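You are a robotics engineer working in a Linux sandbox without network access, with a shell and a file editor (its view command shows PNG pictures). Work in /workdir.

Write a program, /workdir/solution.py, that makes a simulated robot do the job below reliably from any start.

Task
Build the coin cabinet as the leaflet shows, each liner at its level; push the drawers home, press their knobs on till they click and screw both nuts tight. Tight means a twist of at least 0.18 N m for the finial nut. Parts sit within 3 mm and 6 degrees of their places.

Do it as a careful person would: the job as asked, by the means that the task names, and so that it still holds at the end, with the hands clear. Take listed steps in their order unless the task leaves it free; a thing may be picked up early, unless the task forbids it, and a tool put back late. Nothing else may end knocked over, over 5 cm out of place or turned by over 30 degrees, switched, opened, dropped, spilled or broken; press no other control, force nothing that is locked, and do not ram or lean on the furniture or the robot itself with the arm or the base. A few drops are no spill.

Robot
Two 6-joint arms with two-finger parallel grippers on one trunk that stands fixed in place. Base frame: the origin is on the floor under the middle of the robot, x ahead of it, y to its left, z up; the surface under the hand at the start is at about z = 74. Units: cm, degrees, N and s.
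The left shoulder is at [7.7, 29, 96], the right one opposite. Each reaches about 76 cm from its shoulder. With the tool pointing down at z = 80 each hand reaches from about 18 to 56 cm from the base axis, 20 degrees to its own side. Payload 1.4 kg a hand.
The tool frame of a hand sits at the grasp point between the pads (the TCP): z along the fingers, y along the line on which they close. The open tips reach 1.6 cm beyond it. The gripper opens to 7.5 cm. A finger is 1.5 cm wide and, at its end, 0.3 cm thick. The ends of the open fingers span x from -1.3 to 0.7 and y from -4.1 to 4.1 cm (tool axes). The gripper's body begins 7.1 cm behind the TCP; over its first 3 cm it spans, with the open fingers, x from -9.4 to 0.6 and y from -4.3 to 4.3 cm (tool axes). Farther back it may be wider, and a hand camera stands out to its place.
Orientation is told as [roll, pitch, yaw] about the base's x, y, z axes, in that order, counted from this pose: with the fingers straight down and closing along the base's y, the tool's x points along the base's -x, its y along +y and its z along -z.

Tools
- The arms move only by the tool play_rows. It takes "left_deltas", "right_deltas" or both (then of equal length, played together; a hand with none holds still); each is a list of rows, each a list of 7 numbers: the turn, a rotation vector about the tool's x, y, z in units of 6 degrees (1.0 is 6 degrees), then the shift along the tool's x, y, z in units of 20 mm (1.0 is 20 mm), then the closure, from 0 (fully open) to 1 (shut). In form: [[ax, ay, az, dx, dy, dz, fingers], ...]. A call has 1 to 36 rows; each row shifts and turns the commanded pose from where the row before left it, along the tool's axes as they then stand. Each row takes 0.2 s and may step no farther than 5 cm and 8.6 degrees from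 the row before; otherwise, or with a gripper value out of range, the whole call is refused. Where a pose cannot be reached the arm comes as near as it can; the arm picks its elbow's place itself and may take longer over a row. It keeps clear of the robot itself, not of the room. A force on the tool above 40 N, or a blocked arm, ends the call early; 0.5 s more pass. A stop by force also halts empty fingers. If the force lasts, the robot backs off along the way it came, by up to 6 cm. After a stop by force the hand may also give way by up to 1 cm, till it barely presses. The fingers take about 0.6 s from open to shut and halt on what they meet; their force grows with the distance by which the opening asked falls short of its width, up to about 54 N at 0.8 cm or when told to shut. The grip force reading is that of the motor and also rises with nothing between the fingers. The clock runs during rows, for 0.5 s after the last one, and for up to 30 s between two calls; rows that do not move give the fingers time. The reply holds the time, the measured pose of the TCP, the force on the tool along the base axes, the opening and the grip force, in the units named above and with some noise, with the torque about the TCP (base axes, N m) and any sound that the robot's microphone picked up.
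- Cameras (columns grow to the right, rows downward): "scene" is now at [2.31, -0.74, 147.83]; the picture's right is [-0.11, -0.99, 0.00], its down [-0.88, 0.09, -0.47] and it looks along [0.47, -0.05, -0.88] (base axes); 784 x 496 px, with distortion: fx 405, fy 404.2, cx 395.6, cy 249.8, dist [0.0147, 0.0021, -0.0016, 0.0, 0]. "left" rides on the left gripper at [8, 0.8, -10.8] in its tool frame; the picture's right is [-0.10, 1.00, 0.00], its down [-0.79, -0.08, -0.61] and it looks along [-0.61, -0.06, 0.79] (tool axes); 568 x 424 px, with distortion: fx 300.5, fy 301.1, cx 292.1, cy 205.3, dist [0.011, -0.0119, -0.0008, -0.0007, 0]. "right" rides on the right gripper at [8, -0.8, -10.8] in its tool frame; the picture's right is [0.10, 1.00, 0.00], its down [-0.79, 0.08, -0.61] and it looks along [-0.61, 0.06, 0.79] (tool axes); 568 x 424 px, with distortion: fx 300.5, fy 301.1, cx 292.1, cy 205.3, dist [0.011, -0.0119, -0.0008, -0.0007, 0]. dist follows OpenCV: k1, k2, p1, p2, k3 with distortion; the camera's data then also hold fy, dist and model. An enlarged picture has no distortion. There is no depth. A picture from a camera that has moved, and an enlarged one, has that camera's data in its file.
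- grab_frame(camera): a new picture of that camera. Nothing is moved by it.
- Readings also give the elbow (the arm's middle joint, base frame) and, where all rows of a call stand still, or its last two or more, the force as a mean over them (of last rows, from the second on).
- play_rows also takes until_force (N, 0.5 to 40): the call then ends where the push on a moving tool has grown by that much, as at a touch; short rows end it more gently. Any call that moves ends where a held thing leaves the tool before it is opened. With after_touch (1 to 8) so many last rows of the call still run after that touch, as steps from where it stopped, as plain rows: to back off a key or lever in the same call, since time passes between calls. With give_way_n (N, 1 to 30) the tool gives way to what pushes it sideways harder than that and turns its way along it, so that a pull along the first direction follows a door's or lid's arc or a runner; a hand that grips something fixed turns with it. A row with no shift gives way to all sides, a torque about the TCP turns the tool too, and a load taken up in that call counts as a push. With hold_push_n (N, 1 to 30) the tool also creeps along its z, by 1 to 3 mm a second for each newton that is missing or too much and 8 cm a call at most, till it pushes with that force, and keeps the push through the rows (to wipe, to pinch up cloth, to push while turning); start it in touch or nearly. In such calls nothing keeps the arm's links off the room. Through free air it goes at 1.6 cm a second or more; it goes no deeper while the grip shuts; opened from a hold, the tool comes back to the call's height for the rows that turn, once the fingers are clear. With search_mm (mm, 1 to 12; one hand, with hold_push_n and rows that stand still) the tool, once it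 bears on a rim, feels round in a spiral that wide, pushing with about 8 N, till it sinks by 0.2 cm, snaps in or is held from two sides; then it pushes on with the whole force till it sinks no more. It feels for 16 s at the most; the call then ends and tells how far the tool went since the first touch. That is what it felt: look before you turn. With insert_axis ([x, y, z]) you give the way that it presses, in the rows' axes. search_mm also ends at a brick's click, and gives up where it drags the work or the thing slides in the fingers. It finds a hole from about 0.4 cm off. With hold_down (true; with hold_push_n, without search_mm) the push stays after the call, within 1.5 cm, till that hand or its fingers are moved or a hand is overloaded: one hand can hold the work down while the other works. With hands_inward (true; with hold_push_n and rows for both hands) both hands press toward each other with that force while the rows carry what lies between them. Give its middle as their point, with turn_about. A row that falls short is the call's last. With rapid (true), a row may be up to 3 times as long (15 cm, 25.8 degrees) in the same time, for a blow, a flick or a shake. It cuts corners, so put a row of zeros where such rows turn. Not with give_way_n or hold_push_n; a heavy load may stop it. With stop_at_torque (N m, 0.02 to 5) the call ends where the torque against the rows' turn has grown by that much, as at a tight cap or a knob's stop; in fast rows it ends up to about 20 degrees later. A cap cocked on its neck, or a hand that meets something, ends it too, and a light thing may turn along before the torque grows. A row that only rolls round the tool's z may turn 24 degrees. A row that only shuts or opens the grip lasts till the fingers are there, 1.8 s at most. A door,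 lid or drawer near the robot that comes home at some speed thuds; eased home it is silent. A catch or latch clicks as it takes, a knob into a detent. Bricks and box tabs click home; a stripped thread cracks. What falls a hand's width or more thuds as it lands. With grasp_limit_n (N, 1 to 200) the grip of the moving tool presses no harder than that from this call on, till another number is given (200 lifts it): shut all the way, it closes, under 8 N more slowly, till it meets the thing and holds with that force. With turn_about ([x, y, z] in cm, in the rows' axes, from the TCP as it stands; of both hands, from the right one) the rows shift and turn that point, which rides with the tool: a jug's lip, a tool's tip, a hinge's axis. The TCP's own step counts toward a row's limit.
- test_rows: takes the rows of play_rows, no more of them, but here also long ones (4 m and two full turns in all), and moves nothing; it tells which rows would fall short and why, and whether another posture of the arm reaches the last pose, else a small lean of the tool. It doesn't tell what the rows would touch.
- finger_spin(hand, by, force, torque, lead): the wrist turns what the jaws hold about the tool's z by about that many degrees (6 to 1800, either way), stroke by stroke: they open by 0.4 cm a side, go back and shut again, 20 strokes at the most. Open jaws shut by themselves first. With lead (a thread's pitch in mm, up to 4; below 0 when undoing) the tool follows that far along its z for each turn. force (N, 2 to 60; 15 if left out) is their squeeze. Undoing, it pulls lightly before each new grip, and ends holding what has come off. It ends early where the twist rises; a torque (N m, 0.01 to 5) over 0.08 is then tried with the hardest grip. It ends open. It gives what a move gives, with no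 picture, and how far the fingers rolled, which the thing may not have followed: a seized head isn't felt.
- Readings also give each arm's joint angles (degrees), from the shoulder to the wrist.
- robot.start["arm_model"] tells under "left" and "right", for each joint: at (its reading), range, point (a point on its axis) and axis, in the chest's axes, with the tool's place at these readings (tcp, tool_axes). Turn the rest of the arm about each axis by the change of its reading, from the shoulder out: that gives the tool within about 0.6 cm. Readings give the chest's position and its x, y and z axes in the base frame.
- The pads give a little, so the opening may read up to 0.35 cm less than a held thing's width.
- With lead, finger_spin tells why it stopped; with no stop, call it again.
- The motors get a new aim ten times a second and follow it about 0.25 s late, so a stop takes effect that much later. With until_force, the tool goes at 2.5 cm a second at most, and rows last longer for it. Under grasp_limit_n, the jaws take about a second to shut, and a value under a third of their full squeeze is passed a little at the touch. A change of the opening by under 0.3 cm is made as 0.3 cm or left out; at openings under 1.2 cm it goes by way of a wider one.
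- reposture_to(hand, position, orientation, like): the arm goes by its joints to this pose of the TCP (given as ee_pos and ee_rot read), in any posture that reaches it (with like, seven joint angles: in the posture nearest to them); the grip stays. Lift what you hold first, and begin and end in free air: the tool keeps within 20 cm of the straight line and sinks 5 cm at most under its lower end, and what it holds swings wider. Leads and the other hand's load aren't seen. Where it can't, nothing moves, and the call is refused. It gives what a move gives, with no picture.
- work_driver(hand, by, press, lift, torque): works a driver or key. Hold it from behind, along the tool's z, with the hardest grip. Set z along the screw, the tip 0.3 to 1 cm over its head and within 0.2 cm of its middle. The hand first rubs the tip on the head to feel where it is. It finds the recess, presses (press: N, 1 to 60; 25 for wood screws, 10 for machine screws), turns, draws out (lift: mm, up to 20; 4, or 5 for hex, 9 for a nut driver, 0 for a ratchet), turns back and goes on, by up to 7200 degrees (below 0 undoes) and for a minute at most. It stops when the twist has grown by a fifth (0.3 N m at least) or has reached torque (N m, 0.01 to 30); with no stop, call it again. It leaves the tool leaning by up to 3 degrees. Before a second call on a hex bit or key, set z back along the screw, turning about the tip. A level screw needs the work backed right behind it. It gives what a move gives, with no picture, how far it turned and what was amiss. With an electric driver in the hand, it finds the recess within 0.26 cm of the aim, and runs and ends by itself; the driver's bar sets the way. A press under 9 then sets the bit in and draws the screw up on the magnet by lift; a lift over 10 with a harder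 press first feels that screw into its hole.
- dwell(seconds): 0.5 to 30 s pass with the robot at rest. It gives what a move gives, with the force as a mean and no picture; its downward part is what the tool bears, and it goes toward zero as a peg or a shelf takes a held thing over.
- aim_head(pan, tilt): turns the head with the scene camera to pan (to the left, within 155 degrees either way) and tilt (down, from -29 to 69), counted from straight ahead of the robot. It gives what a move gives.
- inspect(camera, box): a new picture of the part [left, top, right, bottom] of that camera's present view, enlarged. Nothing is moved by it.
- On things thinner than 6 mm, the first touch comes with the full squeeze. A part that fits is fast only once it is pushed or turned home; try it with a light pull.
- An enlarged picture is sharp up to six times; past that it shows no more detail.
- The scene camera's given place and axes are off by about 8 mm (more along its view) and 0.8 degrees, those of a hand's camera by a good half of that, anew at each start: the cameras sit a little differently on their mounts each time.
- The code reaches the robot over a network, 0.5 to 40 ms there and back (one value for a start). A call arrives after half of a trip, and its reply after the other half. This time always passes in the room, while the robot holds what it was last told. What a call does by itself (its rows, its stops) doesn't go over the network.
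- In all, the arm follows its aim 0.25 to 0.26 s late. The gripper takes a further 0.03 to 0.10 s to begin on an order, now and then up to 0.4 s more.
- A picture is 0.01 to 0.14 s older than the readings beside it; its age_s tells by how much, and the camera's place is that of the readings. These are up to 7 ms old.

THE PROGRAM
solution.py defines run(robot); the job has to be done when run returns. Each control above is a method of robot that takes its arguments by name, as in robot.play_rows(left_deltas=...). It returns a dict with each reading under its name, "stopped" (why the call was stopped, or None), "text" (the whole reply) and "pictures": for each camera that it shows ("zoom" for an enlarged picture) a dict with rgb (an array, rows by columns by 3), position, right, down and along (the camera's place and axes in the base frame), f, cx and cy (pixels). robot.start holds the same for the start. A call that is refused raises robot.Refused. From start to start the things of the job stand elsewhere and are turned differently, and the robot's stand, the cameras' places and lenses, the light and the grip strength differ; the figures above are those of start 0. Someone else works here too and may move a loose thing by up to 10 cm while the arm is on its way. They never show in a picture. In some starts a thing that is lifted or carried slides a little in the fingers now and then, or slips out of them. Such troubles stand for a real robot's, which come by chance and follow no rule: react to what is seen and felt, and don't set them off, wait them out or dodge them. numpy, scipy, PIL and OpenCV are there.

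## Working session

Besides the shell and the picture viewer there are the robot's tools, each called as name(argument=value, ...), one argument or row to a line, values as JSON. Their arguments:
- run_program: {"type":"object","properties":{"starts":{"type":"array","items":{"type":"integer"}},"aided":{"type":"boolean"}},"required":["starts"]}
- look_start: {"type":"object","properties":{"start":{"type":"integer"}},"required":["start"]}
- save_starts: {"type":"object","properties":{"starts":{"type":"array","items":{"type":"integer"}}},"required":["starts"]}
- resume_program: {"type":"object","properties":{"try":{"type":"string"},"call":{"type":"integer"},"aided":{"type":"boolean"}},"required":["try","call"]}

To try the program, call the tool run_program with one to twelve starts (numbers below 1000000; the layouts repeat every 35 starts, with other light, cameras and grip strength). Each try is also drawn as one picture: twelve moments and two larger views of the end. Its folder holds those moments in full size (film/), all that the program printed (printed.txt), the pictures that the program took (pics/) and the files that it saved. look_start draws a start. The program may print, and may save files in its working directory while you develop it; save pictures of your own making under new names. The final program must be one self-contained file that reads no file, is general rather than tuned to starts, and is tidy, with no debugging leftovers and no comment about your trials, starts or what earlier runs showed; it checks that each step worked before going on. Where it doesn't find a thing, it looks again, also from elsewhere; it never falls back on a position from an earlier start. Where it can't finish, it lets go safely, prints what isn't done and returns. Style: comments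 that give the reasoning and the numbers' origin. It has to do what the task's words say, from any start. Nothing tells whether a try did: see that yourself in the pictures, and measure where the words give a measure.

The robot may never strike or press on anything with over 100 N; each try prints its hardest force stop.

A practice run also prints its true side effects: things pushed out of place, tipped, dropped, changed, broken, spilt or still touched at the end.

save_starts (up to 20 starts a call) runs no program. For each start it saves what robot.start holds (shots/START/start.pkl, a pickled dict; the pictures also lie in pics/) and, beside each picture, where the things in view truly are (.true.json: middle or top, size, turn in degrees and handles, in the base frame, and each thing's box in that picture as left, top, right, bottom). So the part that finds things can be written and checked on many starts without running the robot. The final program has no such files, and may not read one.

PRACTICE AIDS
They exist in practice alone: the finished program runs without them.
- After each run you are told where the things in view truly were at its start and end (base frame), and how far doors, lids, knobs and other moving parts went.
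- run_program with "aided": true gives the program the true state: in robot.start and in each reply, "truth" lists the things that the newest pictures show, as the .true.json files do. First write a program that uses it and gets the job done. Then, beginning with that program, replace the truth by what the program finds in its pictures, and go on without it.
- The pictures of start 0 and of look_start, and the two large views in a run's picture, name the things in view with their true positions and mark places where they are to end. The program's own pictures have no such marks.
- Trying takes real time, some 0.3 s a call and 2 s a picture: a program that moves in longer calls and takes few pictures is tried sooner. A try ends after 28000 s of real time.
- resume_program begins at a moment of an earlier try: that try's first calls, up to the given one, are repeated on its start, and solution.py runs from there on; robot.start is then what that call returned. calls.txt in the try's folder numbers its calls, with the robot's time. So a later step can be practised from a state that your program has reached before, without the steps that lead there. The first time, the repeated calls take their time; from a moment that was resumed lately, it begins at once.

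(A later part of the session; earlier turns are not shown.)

```bash
cd /workdir; cat src/j_hands.py
```

```text
# ---------------------------------------------------------------------------
# Handling: taking a part, carrying it, feeding it into its seat and letting go
# ---------------------------------------------------------------------------
PARK = np.array([10.0, -30, 95, 80, 0, 0])     # the hand is high, close in and out of the head's view
NUDGED = spread((0.15, 0.15, 0.005), (0.03, 0.03, 0.7))      # the doubt in a thing that may have been touched
# The pads fix a held part's place across the fingers; it may slide and swivel between them.
IN_HAND, SLID = spread((0.25, 0.08, 0.25), (0.7, 2.5, 0.7)), spread((0.9, 0.1, 0.9), (1, 10, 1))


class Seat:
    """Where a part goes, and how.

    where() gives its pose from what was last seen of the hosts, a dict of their doubts. It comes in
    against out, a direction in that pose's frame, and meets something that has to fit at each
    of the gates (cm from home). It is let go at one of the shorts (cm from home), after it has
    been lowered by sink.
    """

    def __init__(self, where, hosts=None, gates=(), out=EZ, shorts=(0,), air=1.0, sink=0.0):
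        self.where, self.hosts, self.gates, self.out, self.shorts = where, hosts or {}, gates, out, shorts
        self.hover, self.sink = max(gates, default=0.3) + air, sink

    def pose(self, depth, twin):
        return self.where() @ pose(depth * self.out) @ twin

    def depth(self, part):
        return at(inv(self.where()), part.world[:3, 3]) @ self.out

    def outward(self):
        return self.where()[:3, :3] @ self.out

    def stops(self, kind):
        return [Stop(self.pose(short, S), self.outward() * (self.hover - short), 0.15 * short, S, short)
                for S in twins(kind) for short in self.shorts]

    def rest(self, depth, twin=np.eye(4)):
        """The pose in which a part that is let go at this depth comes to rest."""
        return shifted(self.pose(depth, twin), -self.sink * EZ)

    def off(self, part, short=0):
        """How far the worst corner of the part lies from its place; for a round part, the worst end."""
        points = part.shape.corners * ((0, 0, 1) if isinstance(part.shape, Turned) else 1)
        places = [at(self.rest(short, S), points) for S in twins(part.kind)]
        return np.linalg.norm(places - at(part.world, points), axis=2).max(1).min()

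    def takes(self, part):
        """Whether the part was seen in its place. If so, its height and tilt are the seat's from now on."""
        depth = np.clip(self.depth(part), 0, max(self.shorts) and max(self.shorts) + 0.5)
        if self.off(part, depth) > (0.6 if self.gates else 1.5):
            return False
        T = min((self.rest(depth, S) for S in twins(part.kind)), key=lambda T: apart(T, part.world)[1])
        part.move_to(nudged(T, gap(part.world, T) * (1, 1, 0, 0, 0, 1)))
        return True


class Hands(Bench):
    def __init__(self, robot):
        super().__init__(robot)
        self.grips = grip_table()

    def clicked(self):
        """Whether a knob has been heard to snap in during the present step."""
        return any('snap' in arm.heard for arm in self.arms)

    def travel(self, arm, goal, must=True):
        """Go to the posture through free air. Returns whether there was a way."""
        cargo = upright = None
        if arm.held:
            cargo = np.vstack([skin(p, arm.tool.T) for p in self.parts if arm.tool in p.lineage()])
            upright = arm.held.T[:3, 2] if arm.held.kind == 'drawer' else None
        way = arm.route(goal, self.obstacles(arm.tool), arm.opening, cargo, upright)
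        if way is None and must:
            raise Trouble(f'the {arm.name} arm has no free way')
        if way is None:
            return False
        arm.follow(way[1:], 12 if arm.held else 18)
        log('travel', arm.name, len(way) - 1, 'legs to', arm.tool.T[:3, 3], goal.round(), 'lag', arm.aim - arm.q)  #DBG
        return True

    def park(self, arm):
        goal = PARK * (arm.side, 1, 1, 1, 1, 1)
        if np.abs(arm.q - goal).max() > 4:
            self.travel(arm, goal)

    def get_bearings(self, arm, tray):
        """The readings are some degrees off; views of the tray from well above it show by how much."""
        for yaws, lean in (((0, 20, 40), 10), ((-50, -35, -20, 50, 70), -10)):
            q, slack = arm.backward(np.array([pose((min(tray.T[0, 3] - 6, 38), np.clip(tray.T[1, 3], -34, 34), 97),
                                                   rot(EZ, arm.side * yaw) @ rot(EY, 180 + lean)) for yaw in yaws]))
            self.travel(arm, q[(np.minimum(slack, 5) - 0.01 * np.arange(len(q)) - 5 * arm.unlucky(q)).argmax()])
            if not self.look([arm], {}):
                raise Trouble(f'the {arm.name} hand does not recognise its tray')
        log('errors', arm.errors[:6] * (1, 1, 1, 57, 57, 57), arm.errors[6:])  #DBG

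    def best_opening(self, arm, part, T, grip):
        """The opening that leaves the fingers most room as they come to the pose T or leave it."""
        q, width = arm.reach([drawn_back(T, d) for d in spaced(0, grip.back, 1)]), grip.width
        bodies = self.obstacles(part) if isinstance(part.shape, Turned) else self.obstacles()
        spares = np.minimum([SPARE, 0.55, 0.7, 0.9], (FULL_OPENING - width) / 2)
        room = [min(arm.room(q, bodies, width + 2 * s, wary=False).min(), s) + 0.1 * s for s in spares]
        return width + 2 * spares[np.argmax(room)]

    def see_loose(self, arm, part):
        """Measure a part that lies before the hand."""
        around = at(part.world, corners(part.shape.bounds[0] - 1, part.shape.bounds[1] + 1))
        focus = {part: spread((0.3, 0.3, 0.05), (0.5, 0.5, 2.5))}
        if not (isinstance(part.shape, Turned) and part.parent is None):
            seen = self.look([arm], focus, around, around if isinstance(part.shape, Turned) else None)
            part.doubted = not seen
        # Half of a small round outline finds some edge in any attitude, so more is asked of it.
        elif not (seen := self.look([arm], focus, around, around, 0.66)):
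            point = part.middle
            self.measure([arm], {})
            if not self.spot(part, self.attitudes(part.kind, *point[:2]), None, (0.4, 8), 0.62):
                self.false_leads.append(point)
        if not seen:
            raise Trouble(f'the {part.name} is not where or as it was')

    def close_on(self, arm, part, grip, hold, force=200):
        """Bring the fingers round the part, by sight, and shut them. hold() is the hand's pose for that."""
        def short(distance):
            return drawn_back(hold(), distance)

        opening = self.best_opening(arm, part, hold(), grip)
        arm.open_to(opening)
        self.travel(arm, arm.reach(short(grip.back)))
        for _ in range(3):
            self.see_loose(arm, part)
            far = arm.miss(short(grip.back), TIPS) > 0.8
            arm.settle(short(grip.back), within=0.2, tries=2)
            if not far:
                break
        arm.slide(short(0.4))
        arm.settle(hold(), within=0.1, tries=4)
        log(' at grip, miss', gap(arm.tool.T, hold()) * (1, 1, 1, 57, 57, 57), 'opening %.2f' % opening)  #DBG
        self.pinch(arm, part, grip, force)

    def pinch(self, arm, part, grip, force):
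        opening = arm.opening
        arm.open_to(0, grasp_limit_n=force)
        log(' closed', arm.opening)  #DBG
        if not max(grip.width - (0.4 if force == 200 else 1), grip.width / 3) < arm.opening < grip.width + 0.3:
            arm.open_to(opening)
            arm.slide(drawn_back(arm.tool.T, grip.back))
            raise Trouble(f'the fingers missed the {part.name}')

    def take(self, part, move):
        arm, grip, stop = move.arm, move.grip, move.start
        part.T = part.T @ stop.twin
        log('TAKE', part.name, arm.name, 'score %.1f' % move.score, 'tcp', grip.T[:3, 3], 'z', grip.T[:3, 2], 'x', grip.T[:3, 0], 'to', move.end.T[:3, 3], round(yaw_of(move.end.T)))  #DBG
        self.park(arm.other)
        self.close_on(arm, part, grip, lambda: part.world @ grip.T)
        part.attach(arm.tool)
        arm.held, arm.grip, part.way_out = part, grip, None
        # The pads have squared the part up; only its place along them and its swivel stay as they were.
        off = part.T @ grip.T
        part.T = pose(off[:3, 3] * (1, 0, 1), rot(EY, math.degrees(rotvec(off)[1]))) @ inv(grip.T)
        arm.slide(shifted(arm.tool.T, stop.out + 0.3 * EZ), 4)
        self.check_grip(arm)

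    def play_both(self, aims):
        """Run both arms through as many aims. Returns why they were stopped, if they were."""
        for i in range(0, len(aims[0]), 36):
            rows = {arm.name + '_deltas': arm.rows(own[i:i + 36]) for arm, own in zip(self.arms, aims)}
            if stopped := self.left.heed(self.robot.play_rows(**rows)):
                self.right.aim = self.right.q
                return stopped
        return None

    def carry_plinth(self, goal, height):
        """Lift the plinth by both rods, since it would swing round one, and set it down at the goal.

        The hands hold the rods at the height and keep their bearing; the rods roll between the pads.
        """
        plinth, lift = self.plinth, 3.5 * EZ
        midway = nudged(plinth.T, gap(goal, plinth.T) / 2)
        holds = []
        for arm in self.arms:
            rod = (0, arm.side * math.copysign(ROD_Y, midway[1, 1]), height)
            grips = [Grip(pose(R=rot(EZ, -arm.side * heading) @ rot(EY, 90 + dip)), 0.5, 0, 3.3)
                     for heading in range(10, 81, 10) for dip in (15, 30, 45)]
            stops = [Stop(pose(at(T, rod)), lift) for T in (plinth.T, midway, goal)]
            grip = best_grip([arm], stops, grips, self.obstacles(plinth))[1]
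            holds.append(lambda T, rod=rod, grip=grip: pose(at(T, rod)) @ grip.T)
            self.close_on(arm, plinth, grip, lambda: holds[-1](plinth.T))
        lags = np.zeros((2, 3))
        for way in ([plinth.T, shifted(plinth.T, lift), shifted(goal, lift)], [shifted(goal, lift), shifted(goal, -0.5 * EZ)]):
            way = [T for A, B in zip(way, way[1:]) for T in line(A, B, 0.9)]
            stopped = self.play_both([arm.reach([shifted(hold(T), lag * min(1, (i + 1) / 3)) for i, T in enumerate(way)])
                                      for arm, hold, lag in zip(self.arms, holds, lags)])
            if stopped:
                break
            # The load pulls the hands off their aims; that is made up for on the way down.
            lags[:, :2] = np.mean([(hold(way[-1]) - arm.tool.T)[:2, 3] for arm, hold in zip(self.arms, holds)], 0)
        log(' carried', *[gap(a.tool.T, h(goal)) * (1, 1, 1, 57, 57, 57) for a, h in zip(self.arms, holds)], [a.opening for a in self.arms])  #DBG
        # Where the hands have got to tells where the plinth is, also if they were stopped on the way.
        left, right = (arm.tool.T[:3, 3] for arm in self.arms)
        along = (left - right) * np.sign(midway[1, 1])
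        plinth.T = flat_pose(*(left + right)[:2] / 2, TABLE_Z, math.degrees(math.atan2(-along[0], along[1])))
        for arm in self.arms:
            if stopped:
                arm.slide(shifted(arm.tool.T, (TABLE_Z + height - arm.tool.T[2, 3]) * EZ), 3)
            arm.relax()
        for arm in self.arms:
            arm.open_to(3)
            arm.slide(drawn_back(arm.tool.T, 4))
        if not self.look(self.arms, {plinth: 9 * NUDGED}, at(plinth.T, plinth.shape.corners)):
            raise Trouble('the plinth is not seen where it was set down')

    def check_grip(self, arm):
        if not arm.holds():
            part, arm.held = arm.held, None
            part.attach(None)
            part.found = False
            raise Trouble(f'the {part.name} has slipped out of the {arm.name} hand')

    def spots(self, part, barred=()):
        """Free, level places between and on the trays where the part can wait, clear of the barred bodies."""
        frame, stops, lo, hi = self.between, [], *part.shape.bounds
        period = 180 if len(twins(part.kind)) == 2 else 360
        for x, y in itertools.product(np.arange(-16, 17, 4), np.arange(-56, 41, 4)):
            point = at(frame, (x, y, 0))
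            level = self.level_at(point)
            for yaw in range(0, 360 if part.kind != 'nut' else 181, 30):
                T = lying('knob', *point[:2], level, yaw) if part.kind == 'knob' else \
                    flat_pose(*point[:2], level, yaw) @ pose(-(lo + hi) / 2 * (1, 1, 0))
                outline = at(T, corners(lo - 0.7, hi + 0.7))
                if all(self.level_at(c) == level for c in outline[::2]) and at(inv(frame), outline)[:, 0].min() > TABLE_FRONT + 0.5:
                    stops.append(Stop(T, 1.5 * EZ, 0.01 * abs(y), np.eye(4)))
        balls = skin(part, part.world)
        others = [b for b in self.obstacles(part) if b not in (self.fixtures['table'], *self.trays.values())]
        room = clearance(placed(balls, np.array([s.T for s in stops])), balls[:, 3], others + self.holders + list(barred))
        return [s for s, r in zip(stops, room) if r > 1.0]

    def set_aside(self, part, spots):
        move = self.plan(part, spots, list) if spots else None
        if move is None:
            raise Trouble(f'there is no place to set the {part.name} aside')
        self.take(part, move)
        self.set_down(move.arm, move.end)

    def best_stop(self, arm, stops):
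        """The stop that the arm serves best with the grip that it has, or None."""
        score = ease(arm, stops, [Grip(inv(arm.held.T), arm.grip.width, 0, arm.grip.back)], self.obstacles(arm.tool))[:, 0]
        return stops[score.argmax()] if np.isfinite(score.max()) else None

    def plan(self, part, ends, spots):
        return best_move(self.arms, self.grips[part.kind], pick_stops(part), ends, self.obstacles(part), spots)

    def set_down(self, arm, spot):
        self.put(arm, Seat(lambda: spot.T, out=spot.T[2, :3]), Stop(spot.T, spot.out, twin=spot.twin, short=0), None)

    def fetch(self, part, seat):
        """Get the part into a hand that can take it to the seat. Returns that arm and its stop there."""
        for _ in range(3):
            arm, spot = next((a for a in self.arms if a.held is part), None), None
            ends = seat.stops(part.kind)
            if arm is None:
                move = self.plan(part, ends, lambda: self.spots(part))
                if move is None:
                    raise Trouble(f'no hand can bring the {part.name} to its place')
                self.take(part, move)
                arm, spot = move.arm, None if move.end in ends else move.end
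            if spot is None:
                end = self.best_stop(arm, seat.stops(part.kind))
                if end is not None:
                    return arm, end
                spot = self.best_stop(arm, self.spots(part))
                if spot is None:
                    raise Trouble(f'there is no place to change the grip on the {part.name}')
            self.set_down(arm, spot)
        raise Trouble(f'no grip on the {part.name} suits its place')

    def watch(self, arm, point, subjects=(), postures=(), distances=(7, 11, 16), outward=EZ):
        """Bring the free hand's camera to where it sees the point from another side than the head does.

        The subjects should show round the point, from its outward side, and the other arm needs room at each of its postures.
        """
        turns = [rot(EZ, azimuth) @ rot(EY, 90 + dip) @ rot(EZ, roll)
                 for azimuth in range(-120, 121, 15) for dip in (10, 30, 50, 70) for roll in range(0, 360, 45)]
        # These places in the tool's frame show in the free half of the picture, well beyond the fingertips.
        T = np.array([pose(point, R) @ pose((0.45 * (d - 7), 0, -d)) for R in turns for d in distances])
        q, slack = arm.backward(T)
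        eyes = at_many(T, arm.camera.T[:3, 3])
        sine = np.linalg.norm(np.cross(unit(point - eyes), unit(point - self.head.T[:3, 3])), axis=1)
        score = sine - 0.02 * np.linalg.norm(point - eyes, axis=1) - 0.0005 * np.abs(q - arm.q).sum(1) - 0.5 * arm.unlucky(q)
        score -= 0.8 * np.clip(0.3 - unit(eyes - point) @ outward, 0, 1)
        order = [k for k in np.argsort(-score) if slack[k] > 8 and sine[k] > 0.5][:400]
        worker, here = arm.other, arm.other.q
        for worker.q in [*postures, here]:
            worker.tool.T = worker.forward(worker.q)[1]
            order = [k for k, room in zip(order, arm.room(q[order], self.obstacles(), FULL_OPENING)) if room > 1.25] if order else []
        centres, radii = worker.balls()
        marks = [at(s.world, s.shape.outline(at(inv(s.world), self.head.T[:3, 3]))[0]) for s in subjects]
        marks = [m[np.argsort(np.linalg.norm(m - point, axis=1))[:300:6]] for m in marks]

        def shown(eye, points):
            rays = unit(points - eye)
            along = np.clip((centres - eye) @ rays.T, 0, np.linalg.norm(points - eye, axis=1))
            cut = (np.linalg.norm(eye + along[..., None] * rays - centres[:, None], axis=2) < radii[:, None]).any(0)
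            return np.mean(~cut & ~hidden(points, eye, self.things()))

        order = sorted(order[:90], key=lambda k: -score[k] - 0.4 * sum(math.log(shown(eyes[k], m) + 0.02) for m in marks))
        arm.open_to(FULL_OPENING)
        for k in order[:3]:
            log(' watch', arm.name, 'from', eyes[k] - point, 'sine %.2f' % sine[k], [round(shown(eyes[k], m), 2) for m in marks])  #DBG
            if self.travel(arm, q[k], must=False):
                return True
        return False

    def nose(self, part, seat, twin):
        """The corners of the end that goes in first, in the part's frame."""
        return part.shape.corners[np.argsort(part.shape.corners @ (twin[:3, :3].T @ seat.out))[:4]]

    def see_held(self, arms, seat, points):
        """Measure the held part against its hosts, with a close look at these points of it. Returns whether it was seen."""
        self.check_grip(arms[0])
        part = arms[0].held
        around = at(part.world, corners(points.min(0) - 2, points.max(0) + 2))
        return (self.look(arms, {**seat.hosts, part: IN_HAND}, around, around if isinstance(part.shape, Turned) else None)
                or self.measure(arms, {**{host: 9 * doubt for host, doubt in seat.hosts.items()}, part: SLID}))

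    def line_up(self, arms, seat, twin, within):
        """Hold the part just clear of its seat and square to it, by sight."""
        arm, part = arms[0], arms[0].held
        for _ in range(4):
            # A part can be set down by feel alone.
            if not self.see_held(arms, seat, self.nose(part, seat, twin)) and seat.gates:
                raise Trouble(f'the {part.name} or its place is not seen')
            goal, points = seat.pose(seat.hover, twin) @ inv(part.T), at(part.T, self.nose(part, seat, twin))
            miss = arm.miss(goal, points)
            log('  line up: miss %.2f' % miss, gap(part.world, seat.pose(seat.hover, twin)) * (1, 1, 1, 57, 57, 57))  #DBG
            arm.settle(goal, points, within, 3)
            if miss < 3 * within:
                break

    def astray(self, arm, seat, twin):
        """How far the held part's nose lies beside its way in, at the worst corner."""
        part = arm.held
        return arm.miss(seat.pose(seat.depth(part), twin) @ inv(part.T), at(part.T, self.nose(part, seat, twin)))

    def step(self, arm, seat, twin, stride, steer):
        """Move the held part in by the stride and take out the share steer of its sideways error."""
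        part = arm.held
        now = seat.depth(part)
        here, *ahead = arm.reach([seat.pose(d, twin) @ inv(part.T) for d in spaced(now, now - stride, 1)])
        arm.play(arm.paced(arm.aim + ahead - here + steer * (here - arm.q), 4))
        log('   step %.2f -> %.2f astray %.2f' % (stride, seat.depth(part), self.astray(arm, seat, twin)), gap(inv(seat.where()) @ part.world, inv(seat.where()) @ seat.pose(seat.depth(part), twin)) * (1, 1, 1, 57, 57, 57), 'lag', (arm.aim - arm.q).round(1), 'F', arm.force)  #DBG
        self.check_grip(arm)
        return now - seat.depth(part)

    def feed(self, arm, seat, twin, depth, stride, steer, patience):
        """Move the held part in to the depth. Returns False if something stops it.

        patience is by how many cm the part may fall behind its steps; 0.1 cm is 2 to 3 N downward.
        Sideways the arm is softer, and both the steps and the patience grow with that.
        """
        owed, scale = 0.0, np.clip(arm.softness(seat.outward(), arm.tool.T[:3, 3]) / 0.1, 1, 3)
        while (left := seat.depth(arm.held) - depth) > 0.04:
            asked = min(stride * math.sqrt(scale), left + 0.02 + owed)
            owed = max(0, owed + asked - self.step(arm, seat, twin, asked, steer))
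            if owed > patience * scale:
                return False
        return True

    def wiggle(self, arm, seat, twin, radius):
        """Rub the part round on what stops it, in three widening turns, until it sinks in."""
        part = arm.held
        now = seat.depth(part)
        nose = at(part.world, self.nose(part, seat, twin).mean(0))
        push = arm.lead(-2.5 * seat.outward(), nose)
        # The arm is stiff upward, so a level seat gets half the radius that way.
        sideways = seat.where()[:3, 1]
        across = np.cross(seat.outward(), sideways) * (1, 1, 0.5)
        for shares in np.linspace(0, 1, 36).reshape(3, 12):
            poses = []
            for share in shares:
                angle, r = 6 * np.pi * share, radius * (0.4 + 0.6 * share)
                T = seat.where() @ pose(now * seat.out, rot(seat.out, 3 * r * math.sin(1.6 * angle))) @ twin @ inv(part.T)
                poses.append(shifted(T, r * (math.cos(angle) * across + math.sin(angle) * sideways)))
            # While the joints keep moving, their friction cancels out: the spiral needs no lead but the push.
            arm.play(arm.reach(poses) + push)
            log('   wiggle %.2f: %.2f' % (radius, seat.depth(part)), gap(inv(seat.where()) @ part.world, inv(seat.where()) @ seat.pose(seat.depth(part), twin)) * (1, 1, 1, 57, 57, 57), 'lag', (arm.aim - arm.q).round(1), 'F', arm.force)  #DBG
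            if now - seat.depth(part) > 0.15:
                break
        arm.play(arm.paced([arm.reach(seat.pose(seat.depth(part), twin) @ inv(part.T)) + push], 4))

    def pass_gate(self, arm, seat, twin, gate, steer):
        """Ease the part through a place where it has to fit. Returns whether it went through."""
        beyond = max(gate - 0.6, gate / 2)
        for radius in (0.6, 0.9, 1.2, None):
            if self.feed(arm, seat, twin, beyond, 0.17, steer, 0.3 if radius == 0.6 else 0.4):
                return True
            if radius:
                self.wiggle(arm, seat, twin, radius)
        return False

    def feed_in(self, arm, seat, stop):
        """Take the part from its hover through the gates and home. Returns whether it got there."""
        part, twin = arm.held, stop.twin
        first = max(seat.gates, default=0)
        # The joints take up their play on the way down; the last errors go just above the first gate.
        self.feed(arm, seat, twin, first + 0.3, 0.25, 0.7, 1.2)
        for _ in range(5 * bool(seat.gates)):
            if self.astray(arm, seat, twin) > 0.08 and seat.depth(part) > first + 0.05:
                self.step(arm, seat, twin, 0.02, 0.7)
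        for gate in seat.gates:
            if gate < first and not self.feed(arm, seat, twin, gate + 0.25, 0.8, 0.2, 0.7):
                return False
            if not self.pass_gate(arm, seat, twin, gate, 0.3 if gate == first else 0):
                return False
        self.feed(arm, seat, twin, stop.short + 0.3, 0.8, 0.3 * bool(seat.sink), 0.7)
        # A part that goes all the way is fed on until it bears on its seat.
        self.feed(arm, seat, twin, stop.short or -0.6, 0.17, 0, 0.25)
        if seat.depth(part) > stop.short + 0.3:
            return False
        if seat.sink:
            rest = seat.rest(seat.depth(part))
            self.feed(arm, Seat(lambda: rest), twin, 0, 0.25, 0, 0.6)
        return True

    def let_go(self, arm, host):
        part = arm.held
        arm.relax()
        part.attach(host)
        arm.held = None
        arm.open_to(self.best_opening(arm, part, arm.tool.T, arm.grip))
        arm.slide(drawn_back(arm.tool.T, arm.grip.back + 0.3))

    def looks_home(self, arms, seat, stop):
        """A host that slid away under the push would have felt the same as a part that went in."""
        part = arms[0].held
        self.see_held(arms, seat, part.shape.corners)
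        log('  fed in: off %.2f' % seat.off(part, stop.short))  #DBG
        return seat.off(part, stop.short) < 0.55

    def put(self, arm, seat, stop, host, finish=None):
        """Carry the held part to its seat, feed it in and let go. finish() fastens it or checks on it before that."""
        part, twin, arms = arm.held, stop.twin, [arm]
        log('PUT', part.name, arm.name, seat.where()[:3, 3], stop.short)  #DBG
        self.travel(arm, arm.reach(seat.pose(seat.hover + 0.3, twin) @ inv(part.T)))
        if seat.gates:
            way = [seat.pose(d, twin) @ inv(part.T) for d in spaced(seat.hover, stop.short, 5)]
            mouth = at(seat.pose(seat.gates[0], twin), self.nose(part, seat, twin).mean(0))
            postures = list(arm.reach(way + [drawn_back(way[-1], arm.grip.back)]))
            if self.watch(arm.other, mouth, [part, *seat.hosts], postures, outward=seat.outward()):
                arms.append(arm.other)
        for _ in range(4):
            self.line_up(arms, seat, twin, 0.12 if seat.gates else 0.3)
            # After a stop by force the part is drawn out as after any other failure, if it is still held.
            with contextlib.suppress(Trouble):
                if self.feed_in(arm, seat, stop) and (finish is None or finish(arms, seat, stop)):
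                    break
            self.check_grip(arm)
            if self.clicked():
                break
            arm.relax()
            arm.slide(shifted(arm.tool.T, seat.outward() * (seat.hover + 0.3 - seat.depth(part))), 4)
        else:
            raise Trouble(f'the {part.name} does not go in')
        self.let_go(arm, host)
        around = at(part.world, part.shape.corners)
        seen = (self.look(arms, {**seat.hosts, part: spread(0.15, 1)}, around, around if isinstance(part.shape, Turned) else None)
                or self.measure(arms, {**{host: 9 * doubt for host, doubt in seat.hosts.items()}, part: spread(0.3, 2)}))
        log(' placed', part.name, seen, 'off %.2f' % seat.off(part, stop.short), gap(inv(seat.where()) @ part.world, inv(seat.where()) @ seat.pose(stop.short, twin)) * (1, 1, 1, 57, 57, 57))  #DBG
        if not (seen and seat.takes(part)):
            raise Trouble(f'the {part.name} is not seen in its place')

    def find_in_seat(self, part, seat, host):
        """Look for a part that was let go or lost near its seat. Returns whether it is home there.

        One that has stuck on its way in counts as loose again.
        """
        arm = min(self.arms, key=lambda a: np.linalg.norm(a.base - seat.where()[:3, 3]))
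        part.found, part.parent = True, host
        part.move_to(seat.rest(0))
        arms = [arm] * self.watch(arm, part.middle, [part], outward=seat.outward())
        around = at(part.world, part.shape.corners)
        self.look(arms, seat.hosts or {self.plinth: NUDGED}, around, around if isinstance(part.shape, Turned) else None)
        doubt = spread(0.15 + 0.4 * np.abs(host.world[:3, :3].T @ seat.outward()), 2)
        for depth in spaced(0, max(seat.gates), 1.2):
            part.move_to(seat.rest(depth))
            if self.measure(arms, {**seat.hosts, part: doubt}, SEEN):
                if seat.takes(part):
                    return True
                part.way_out = seat.outward() * (seat.hover - seat.depth(part))
                part.attach(None)
                return False
        part.attach(None)
        part.found = False
        return False

    def push(self, body, point, seat, beyond, doubt, finish=None):
        """Push the body into its seat, and try to by beyond, with the fingertips at this point of its front.

        finish() may press on from there.
        """
        def see():
            if not self.look([arm], {**seat.hosts, body: doubt}, at(body.world, body.shape.corners)):
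                raise Trouble(f'the {body.name} is not seen')

        # The room is judged with the body at home and the fingers a little short of it.
        now, way_out = body.world, seat.outward() * (seat.depth(body) + 1)
        body.move_to(seat.where())
        try:
            arm, grip = best_grip(self.arms, [Stop(seat.pose(0.4, pose(point)), way_out)], pokes(), self.obstacles())
        finally:
            body.move_to(now)
        poke = pose(point) @ grip.T
        self.park(arm.other)
        arm.open_to(0, grasp_limit_n=20)
        self.travel(arm, arm.reach(seat.pose(seat.depth(body) + 1.3, poke)))
        see()
        arm.settle(seat.pose(seat.depth(body) + 0.6, poke), within=0.2, tries=2)
        arm.slide(seat.pose(0.3, poke), 3)
        arm.settle(seat.pose(-beyond, poke), within=0.08, tries=4)
        log(' pushed', gap(arm.tool.T, seat.pose(0, poke)) * (1, 1, 1, 57, 57, 57), arm.force)  #DBG
        if finish:
            finish(arm)
        arm.relax()
        arm.slide(seat.pose(2.5, poke))
        body.move_to(seat.where())
        see()
```

```bash
cd /workdir; cat src/k_job.py
```

```text
# ---------------------------------------------------------------------------
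# The job, in the leaflet's order
# ---------------------------------------------------------------------------
PANEL_X = 51.0      # as far out as this the fingers still close square on a panel that faces the robot
DRAGGED = spread((0.6, 0.6, 0.005), (0.03, 0.03, 2))        # the doubt in a tray that was slid along
TIGHT = 0.3         # N m; 0.18 are asked for, and the pads slip on the knurl long before the thread could strip
SLIDING = spread((0.3, 0.08, 0.02), (0.2, 0.2, 0.7))        # the doubt in a drawer on its rails
LOOSE_FIT = spread((0.08, 0.08, 0.03), (0.4, 0.4, 0.7))     # the play of a part in its seat


class Job(Hands):
    def prepare(self):
        for arm in self.arms:
            self.park(arm)
        self.turn_head(0, 58)
        self.survey(self.overview())
        log('missing', [p.name for p in self.parts if not p.found], self.order)  #DBG
        if self.order is None:
            raise Trouble('the leaflet could not be read')
        for arm, tray in zip(self.arms, self.trays.values()):
            self.get_bearings(arm, tray)
            self.park(arm)
        self.look_around(self.parts)

    def look_around(self, wanted):
        """Search for the wanted parts that the head does not find with the hands' cameras, which see behind things."""
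        for x, y in itertools.product((-6, 18), (-14, 14, -40, 40)):
            point = at(self.between, (x, y, 0))
            arm = self.left if y > 0 else self.right
            if not all(part.found for part in wanted) and not arm.held and self.watch(arm, point, distances=(20, 26)):
                self.look([arm], {})
                overview = Overview([arm.view()])
                for part in wanted:
                    if not part.found and part.kind in FACES:
                        self.search(part, overview)
                self.search_brass(overview)
                log('looked around', x, y, [p.name for p in self.parts if not p.found])  #DBG
                self.park(arm)

    def in_cabinet(self, T):
        return lambda: self.plinth.world @ T

    def site(self, x=40.0, yaw=0.0):
        """A place for the cabinet midway between the trays and clear of the leaflet.

        Facing the robot at x = 40, both hands reach over its rods and square on to its back.
        """
        T = self.between
        x = min(x, self.fixtures['leaflet'].T[0, 3] - (10.5 if yaw else 12.5))
        return flat_pose(*at(T, (x - T[0, 3], 0, 0))[:2], TABLE_Z, yaw_of(T) + yaw)

    def keep_free(self):
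        """The room that the cabinet and the way of its drawers take up at either of its sites."""
        return Body('site', slab((-18, 14), both(11), (0, 15)), self.site())

    def clear(self, zone):
        """Set the loose parts aside that lie in the zone."""
        for part in self.parts:
            if part.found and part.parent is None and part is not self.plinth:
                balls = skin(part, np.eye(4))
                if clearance(balls[None, :, :3], balls[:, 3], [zone])[0] < 0:
                    log('CLEAR', part.name)  #DBG
                    self.set_aside(part, self.spots(part, [self.keep_free()]))

    def set_plinth(self):
        site = self.site()
        self.clear(Body('site', slab(both(7.3), both(9.2), (0, 15)), site))
        for _ in range(5):
            for arm in self.arms:
                self.park(arm)
            seen = self.orient_plinth()
            distance, angle = apart(self.plinth.T, site)[0], wrap(yaw_of(self.plinth.T) - yaw_of(site))
            log('plinth', seen, distance, angle)  #DBG
            if seen and distance < 1.5 and abs(angle) < 5:
                return
            if not seen and abs(angle) > 90:
                self.plinth.T = self.plinth.T @ flat_pose(0, 0, 0, 180)
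            # More than a quarter turn would cross the hands, so a larger one is made in two goes.
            self.carry_plinth(site @ flat_pose(0, 0, 0, angle / 2 if seen and abs(angle) > 105 else 0), 12.5)
        raise Trouble('the plinth does not face the front')

    def turn_cabinet(self):
        """The hand rolls by 118 degrees at most. For its camera to pass over the cabinet when it brings a
        knob, the front has to be farther out and turned away from the right shoulder."""
        site = self.site(45.0, -12.0)
        # The lowest drawer will need the room in front.
        zone = slab(both(7.6), both(9.5), (0, 15))
        zone.solid((-17, 0), both(6.3), (PLINTH_HEIGHT, 15))
        self.clear(Body('site', zone, site))
        for _ in range(2):
            distance, angle = apart(self.plinth.T, site)
            log('cabinet', distance, angle)  #DBG
            if distance < 1.5 and angle < 5:
                return
            for arm in self.arms:
                self.park(arm)
            self.carry_plinth(site, ROD_TIP - 0.6)

    def need(self, part):
        """Search for the part if it has been lost."""
        if not part.found:
            for arm in self.arms:
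                self.park(arm)
            self.survey(self.overview())
            self.look_around([part])
        if not part.found:
            raise Trouble(f'the {part.name} is not found')

    def fit_part(self, part, seat, host, finish=None):
        # After a mishap the part may well be in its seat.
        if (part.parent is host or not part.found) and self.find_in_seat(part, seat, host):
            return
        self.need(part)
        arm, stop = self.fetch(part, seat)
        self.put(arm, seat, stop, host, finish or self.looks_home)

    def fit_side(self, side, y):
        seat = Seat(self.in_cabinet(pose((0, y, SIDE_FOOT))), {self.plinth: NUDGED},
                    (ROD_TIP - SIDE_FOOT, PLINTH_HEIGHT - SIDE_FOOT))
        self.fit_part(side, seat, self.plinth)

    def between_sides(self, x, z):
        """The pose at the height z of the cabinet, midway between the sides as they truly stand."""
        def where():
            left, right = (at(side.T, (x, 0, z - SIDE_FOOT)) for side in self.sides)
            return self.plinth.world @ flat_pose(*(left + right)[:2] / 2, z, math.degrees(math.atan2(right[0] - left[0], 2 * ROD_Y)))
        return where

    def carcass(self):
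        return {self.plinth: NUDGED, **dict.fromkeys(self.sides, LOOSE_FIT)}

    def fit_back(self):
        mouth = self.between_sides(4.81, TOP_FOOT)
        drop = TOP_FOOT - PLINTH_HEIGHT
        self.fit_part(self.back, Seat(lambda: mouth() @ pose((0, 0, -drop)), self.carcass(), (drop, drop - 0.53)), self.plinth)

    def fit_liner(self, i):
        """The drawers are alike, so the liner goes into any that it can be brought to."""
        def seat(drawer):
            return Seat(lambda: drawer.world @ pose(LINER_SEAT), {drawer: NUDGED}, (DRAWER_WALL - LINER_SEAT[2],))

        liner, drawers = self.liners[self.order[i]], self.drawers
        if liner.found and liner.parent is None and liner.way_out is None:
            k = next((k for k in range(i, 4) if drawers[k].found
                      and self.plan(liner, seat(drawers[k]).stops(liner.kind), lambda: self.spots(liner))), i)
            drawers[i], drawers[k] = drawers[k], drawers[i]
        self.need(drawers[i])
        # Right before the robot's plate there is no room for the hand.
        point = at(drawers[i].world, LINER_SEAT)
        if point[0] < 30 and not any(np.isfinite(ease(arm, seat(drawers[i]).stops(liner.kind), self.grips[liner.kind],
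                                                      self.obstacles(liner)).max()) for arm in self.arms):
            self.set_aside(drawers[i], [s for s in self.spots(drawers[i], [self.keep_free()]) if 30 < at(s.T, LINER_SEAT)[0] < 44])
        self.fit_part(liner, seat(drawers[i]), drawers[i])

    def fit_drawer(self, drawer, level):
        # It goes in half a centimetre high, to clear the rails' ends, and is let go where the hand has room.
        shorts = (1.5, 2.5, 3.3) if level > PLINTH_HEIGHT else (1.5, 2.5, 3.5, 4.5)
        self.fit_part(drawer, Seat(self.between_sides(DRAWER_FRONT, level + 0.5), self.carcass(), (DRAWER_LENGTH,),
                                   -EX, shorts, sink=0.5), self.plinth)

    def push_home(self, drawer, level, click=False):
        """Push on the drawer's front, or on its knob, until it is flush with the sides and, if need be, a click is heard."""
        seat = Seat(self.between_sides(DRAWER_FRONT, level), self.carcass(), out=-EX)
        knob = next((k for k in self.knobs if k.parent is drawer), None)
        for beyond in (0.1, 0.3, 0.6, None):
            log('push home', seat.depth(drawer))  #DBG
            loose = click and not self.clicked()
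            # 0.3 cm are allowed; the cameras are good to 0.1 cm.
            if seat.depth(drawer) < (0.2 if knob else 0.14) and not loose:
                return
            if beyond is None:
                raise Trouble(f'{knob.name} does not click' if loose else f'{drawer.name} does not go home')
            point = (-KNOB_LENGTH * bool(knob), 0, KNOB_HOLE)
            self.push(drawer, point, seat, beyond, SLIDING, (lambda arm: self.press(arm, knob, seat)) if loose else None)

    def choose(self, parts, i, seat):
        """Of alike parts, bring the one that is easiest to get to the seat to the place i in their list."""
        scores = {}
        for k in range(i, len(parts)):
            if parts[i].found and parts[i].parent is None and parts[k].found and max(scores.values(), default=-9) < -2:
                move = self.plan(parts[k], seat.stops(parts[k].kind), lambda: self.spots(parts[k]))
                scores[k] = move.score if move else -np.inf
        k = max(scores, key=scores.get, default=i)
        log('choose', scores)  #DBG
        parts[i], parts[k] = parts[k], parts[i]
        return parts[i]

    def fit_knob(self, i):
        def finish(arms, seat, stop):
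            arm, before = arms[0], drawer.T[0, 3]
            if not self.clicked():
                # The drawer and the grip give, so a pin beside the hole feels much like one in it.
                self.see_held(arms, seat, knob.shape.corners)
                log('  pin: depth %.2f astray %.2f' % (seat.depth(knob), self.astray(arm, seat, stop.twin)))  #DBG
                if seat.depth(knob) > 0.7 * PIN_LENGTH:
                    return False
                self.press(arm, knob, seat)
            if not self.clicked():
                # A pin that is fast in the hole all the same draws the drawer out; the fingertips will press it on.
                arm.slide(shifted(arm.tool.T, 1.6 * seat.outward()), 3)
                self.look(arms, {self.plinth: 4 * NUDGED, drawer: 9 * SLIDING}, at(drawer.world, drawer.shape.corners))
                log('  pulled', drawer.T[0, 3] - before)  #DBG
                if drawer.T[0, 3] > before - 0.6:
                    return False
            knob.move_to(seat.pose(0, stop.twin))
            return True

        drawer = self.drawers[i]
        seat = Seat(lambda: drawer.world @ pose((0, 0, KNOB_HOLE), rot(EY, -90)),
                    {self.plinth: NUDGED, drawer: SLIDING}, (PIN_LENGTH,), air=0.6)
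        knob = self.choose(self.knobs, i, seat)
        if not self.clicked():
            self.fit_part(knob, seat, drawer, finish)
        knob.found, knob.parent = True, drawer
        knob.move_to(seat.where())
        self.push_home(drawer, DRAWER_LEVELS[i], click=True)

    def press(self, arm, knob, seat):
        """Press on the knob harder and harder, until it snaps in or the cabinet slides away, as it does at about 15 N."""
        point, start, inward = knob.middle, arm.tool.T[:3, 3], -seat.outward()
        for force in range(4, 21, 2):
            if self.clicked() or (arm.tool.T[:3, 3] - start) @ inward > 0.8:
                break
            # The cabinet would tip at about 0.6 N m; pressing down as well, 12 cm from its rear edge, keeps it standing.
            push = force * inward - max(0, force * (point[2] - TABLE_Z) - 60) / 12 * EZ
            # A pin that has caught on the rim comes free when it is rubbed round.
            rub = [2.5 * rot(inward, angle) @ EZ for angle in range(0, 360, 60)] * (force >= 8)
            arm.play(arm.paced([arm.q + arm.lead(push + side, point) for side in [*rub, 0]], 3))
            log('  press', force, (arm.tool.T[:3, 3] - start) @ seat.where()[:3, :3], arm.force, arm.heard)  #DBG
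        arm.relax()
        # A pin that has found its hole has 0.4 cm to go at most.
        self.plinth.T = shifted(self.plinth.T, max(0, (arm.tool.T[:3, 3] - start) @ inward - 0.4) * inward * (1, 1, 0))

    def fit_top(self):
        self.fit_part(self.top, Seat(self.in_cabinet(pose((0, 0, TOP_FOOT))), {self.plinth: NUDGED}, (ROD_TIP - TOP_FOOT,)),
                      self.plinth)

    def fit_nut(self, i, y):
        rest = TOP_FOOT + TOP_THICKNESS + NUT_RUN
        seat = Seat(self.in_cabinet(pose((0, y, rest))), {self.plinth: NUDGED, self.top: LOOSE_FIT}, (ROD_TIP - rest,), air=0.7)
        self.fit_part(self.choose(self.nuts, i, seat), seat, self.plinth)

    def longest_stroke(self, nut):
        """By how many degrees the nut can be turned in one stroke at most, and the arm and the grip that begin it."""
        strokes = []
        for arm, T in itertools.product(self.arms, spinners()):
            poses = np.array([flat_pose(0, 0, 0, -angle) @ T for angle in range(0, 720, 6)])
            q, slack = arm.backward(nut.world @ poses)
            good = (slack > 4) & (arm.room(q, self.obstacles(nut), NUT_WIDTH + 1.8, wary=False) > 0.2)
            good[1:] &= np.abs(np.diff(q, axis=0)).max(1) < 20
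            # The hand comes and goes at a stroke's beginning.
            starts = np.flatnonzero(arm.backward(drawn_back(nut.world @ poses[:60], 3.3))[1] > 2)
            strokes += [(6 * good[k:].argmin() - 6, arm, Grip(poses[k], NUT_WIDTH, 0, 3.3)) for k in starts]
        return max(strokes, key=lambda stroke: stroke[0], default=(0, None, None))

    def screw_tight(self, nut):
        """Run the nut down with a light grip until it bears, then tighten it slowly with the hardest."""
        def hold(angle):
            return nut.world @ flat_pose(0, 0, -NUT_PITCH * angle / 360, -angle) @ grip.T

        span, arm, grip = self.longest_stroke(nut)
        log('SCREW', arm.name, span)  #DBG
        if span < 45:
            raise Trouble(f'no hand can turn the {nut.name}')
        self.park(arm.other)
        self.close_on(arm, nut, grip, lambda: hold(0), 20)
        home, bears = TOP_FOOT + TOP_THICKNESS, False
        for _ in range(int(NUT_RUN / NUT_PITCH * 360 / span) + 8):
            angles = spaced(0, min(span, 70), 2) if bears else spaced(0, span, 8)
            felt = arm.twist(arm.reach([hold(angle) for angle in angles]), TIGHT if bears else TIGHT / 2)
            turned = wrap(-yaw_of(arm.tool.T @ inv(hold(0))) - 120) + 120
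            log('  stroke', round(turned), felt, arm.torque, gap(arm.tool.T, hold(turned))[:3], arm.opening, 'z %.2f' % (nut.T[2, 3] - home))  #DBG
            arm.open_to(NUT_WIDTH + 1.6)
            nut.T[2, 3] = home if felt else max(home, nut.T[2, 3] - NUT_PITCH * turned / 360)
            arm.play(arm.reach([hold(angle) for angle in spaced(turned, 0, 8)]))
            if bears and felt:
                break
            bears = felt
            # Each grip pulls the soft arm's aim a little aside, which would add up.
            arm.aim = arm.q
            arm.settle(hold(0), within=0.1, tries=4)
            self.pinch(arm, nut, grip, 200 if bears else 20)
        else:
            raise Trouble(f'the {nut.name} does not get tight')
        arm.slide(drawn_back(arm.tool.T, grip.back))
        around = at(nut.world, nut.shape.corners)
        seen = self.look([arm], {self.top: LOOSE_FIT, nut: spread((0.03, 0.03, 0.3), 0.3)}, around, around)
        log('  nut', seen, nut.T[:3, 3] - (0, 0, home))  #DBG
        if not seen or nut.T[2, 3] > home + 0.4:
            raise Trouble(f'the {nut.name} is not down on the top')

    def fit_board(self):
        seat = Seat(lambda: self.top.world @ pose((4.78, 0, 0.3)), {self.plinth: NUDGED, self.top: LOOSE_FIT}, (TOP_THICKNESS - 0.3,))
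        self.fit_part(self.board, seat, self.top)

    @contextlib.contextmanager
    def loaded(self, tray):
        """Within this block, what stands on the tray moves with it."""
        riders = [p for p in self.parts if p.found and p.parent is None
                  and np.all(np.abs(at(inv(tray.T), p.middle)[:2]) < tray.shape.hi[0, :2])]
        for part in riders:
            part.attach(tray)
        try:
            yield
        finally:
            for part in riders:
                part.attach(None)

    def draw_near(self, tray, panel):
        """The fingers cannot close square on a panel at the far end of the reach, and askew it would jam
        in its slot. So its tray is first drawn nearer, by the panel."""
        for _ in range(3):
            distance = panel.T[0, 3] - PANEL_X
            log('DRAW', distance)  #DBG
            if distance < 1.5 or abs(at(inv(tray.T), panel.middle)[0] - 15.2) > 1:
                return
            # The soft arm stays about a centimetre behind.
            pull = -(distance + 1) * tray.T[:3, 0]
            arm, grip = best_grip(self.arms, [Stop(panel.T, pull)], hooks(panel.kind), self.obstacles(panel))
            self.park(arm.other)
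            self.close_on(arm, panel, grip, lambda: panel.T @ grip.T, 12)
            before = arm.tool.T[:3, 3]
            arm.slide(shifted(arm.tool.T, pull), 2.5)
            arm.relax()
            with self.loaded(tray):
                tray.T = shifted(tray.T, (arm.tool.T[:3, 3] - before) * (1, 1, 0))
                arm.open_to(grip.width + 2)
                arm.slide(drawn_back(arm.tool.T, 3.5))
                if not self.look([arm], {tray: DRAGGED}, at(tray.T, tray.shape.corners)):
                    raise Trouble(f'the {tray.name} is not seen')

    def put_back(self, tray):
        """Push a tray that was drawn near back to its place, by the holder of the panel."""
        point = (14.38, 0, 2.3) if tray.kind == 'left tray' else (14.3, -5.6, 1.4)
        for _ in range(3):
            distance = (self.homes[tray] - tray.T)[:3, 3] @ tray.T[:3, 0]
            log('tray off', gap(tray.T, self.homes[tray]) * (1, 1, 1, 57, 57, 57))  #DBG
            if distance < 1.5:
                return
            home = tray.T @ pose((distance, 0, 0))
            with self.loaded(tray):
                self.push(tray, point, Seat(lambda: home, out=-EX), 0, DRAGGED)

    def steps(self):
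        steps = [('survey', self.prepare), ('plinth', self.set_plinth),
                 ('draw left', lambda: self.draw_near(self.trays['left tray'], self.back)),
                 ('left side', lambda: self.fit_side(self.sides[0], ROD_Y)),
                 ('right side', lambda: self.fit_side(self.sides[1], -ROD_Y)),
                 ('back', self.fit_back), ('left tray', lambda: self.put_back(self.trays['left tray'])),
                 ('turn', self.turn_cabinet)]
        for i, level in enumerate(DRAWER_LEVELS):
            steps += [(f'liner {i + 1}', lambda i=i: self.fit_liner(i)),
                      (f'drawer {i + 1}', lambda i=i, z=level: self.fit_drawer(self.drawers[i], z)),
                      (f'push {i + 1}', lambda i=i, z=level: self.push_home(self.drawers[i], z))]
        steps += [(f'knob {i + 1}', lambda i=i: self.fit_knob(i)) for i in range(4)]
        tray = self.trays['right tray']
        steps += [('top', self.fit_top), ('draw right', lambda: self.draw_near(tray, self.board))]
        for i, y in enumerate(both(ROD_Y)):
            steps += [(f'nut {i + 1}', lambda i=i, y=y: self.fit_nut(i, y)),
                      (f'screw {i + 1}', lambda i=i: self.screw_tight(self.nuts[i]))]
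        steps += [('board', self.fit_board), ('right tray', lambda: self.put_back(tray)), ('check', self.check_drawers)]
        return steps

    def check_drawers(self):
        """The work on the cabinet may have shaken a drawer out."""
        for arm in self.arms:
            self.park(arm)
        front = at(self.plinth.T, corners((DRAWER_FRONT - 2, -7, 0), (DRAWER_FRONT, 7, TOP_FOOT)))
        arms = [self.right] * self.watch(self.right, front.mean(0), self.drawers, distances=(11, 16), outward=-self.plinth.T[:3, 0])
        if not self.look(arms, {**self.carcass(), **dict.fromkeys(self.drawers, SLIDING)}, front):
            raise Trouble('the drawers are not seen')
        for drawer, level in zip(self.drawers, DRAWER_LEVELS):
            self.push_home(drawer, level)

    def stand_by(self, arm):
        """Take a hand out of the head's view. What it holds stays upright."""
        if not arm.held:
            # The fingers may still be round something.
            arm.open_to(min(FULL_OPENING, arm.opening + 1.4))
            if arm.room(arm.q[None], self.obstacles(), arm.opening, wary=False)[0] < 1:
                with contextlib.suppress(Trouble):
                    arm.slide(drawn_back(arm.tool.T, 3.3))
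            return self.park(arm)
        q, slack = arm.backward(np.array([pose((x, arm.side * y, z), rot(EZ, yaw) @ arm.tool.T[:3, :3]) for x, y, z, yaw
                                          in itertools.product((24, 30, 36), (28, 36), (100, 105), range(0, 360, 20))]))
        for k in np.argsort(np.abs(q - arm.q) @ JOINT_REACH + 1000 * (slack < 3))[:3]:
            if slack[k] >= 3 and self.travel(arm, q[k], must=False):
                return None

    def unload(self, arm):
        """Set down what the hand holds, if there is a place for it."""
        if arm.held and (spot := self.best_stop(arm, self.spots(arm.held))):
            self.set_down(arm, spot)

    def recover(self, failures):
        """Free the hands and take stock, since things may have slipped or been moved."""
        for arm in self.arms:
            arm.relax()
            if arm.held:
                with contextlib.suppress(Trouble):
                    self.check_grip(arm)
            # A fresh grip may do better, but the thin panels would not stand on their own.
            if failures > 1 and arm.held and arm.held.kind not in ('back', 'board'):
                self.unload(arm)
        for arm in sorted(self.arms, key=lambda a: a.held is not None):
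            self.stand_by(arm)
        if self.between is not None:
            self.survey(self.overview())

    def attempt(self, name, step):
        """Try a step up to eight times. Returns whether it was done."""
        for arm in self.arms:
            arm.taboos, arm.heard = [], ''
        for failures in range(8):
            try:
                if failures:
                    self.recover(failures)
                step()
                return True
            except (Trouble, self.robot.Refused, ValueError) as trouble:
                print(f'{name}: {trouble}')
                for arm in self.arms:
                    arm.taboos.append(arm.q)
                log('TROUBLE', name, trouble, '' if isinstance(trouble, Trouble) else traceback.format_exc())  #DBG
        return False

    def finish(self):
        """Leave the hands empty and clear, and the trays in their places."""
        for action, things in ((self.unload, self.arms), (self.put_back, self.homes), (self.stand_by, self.arms)):
            for thing in things:
                with contextlib.suppress(Trouble, self.robot.Refused):
                    action(thing)
```

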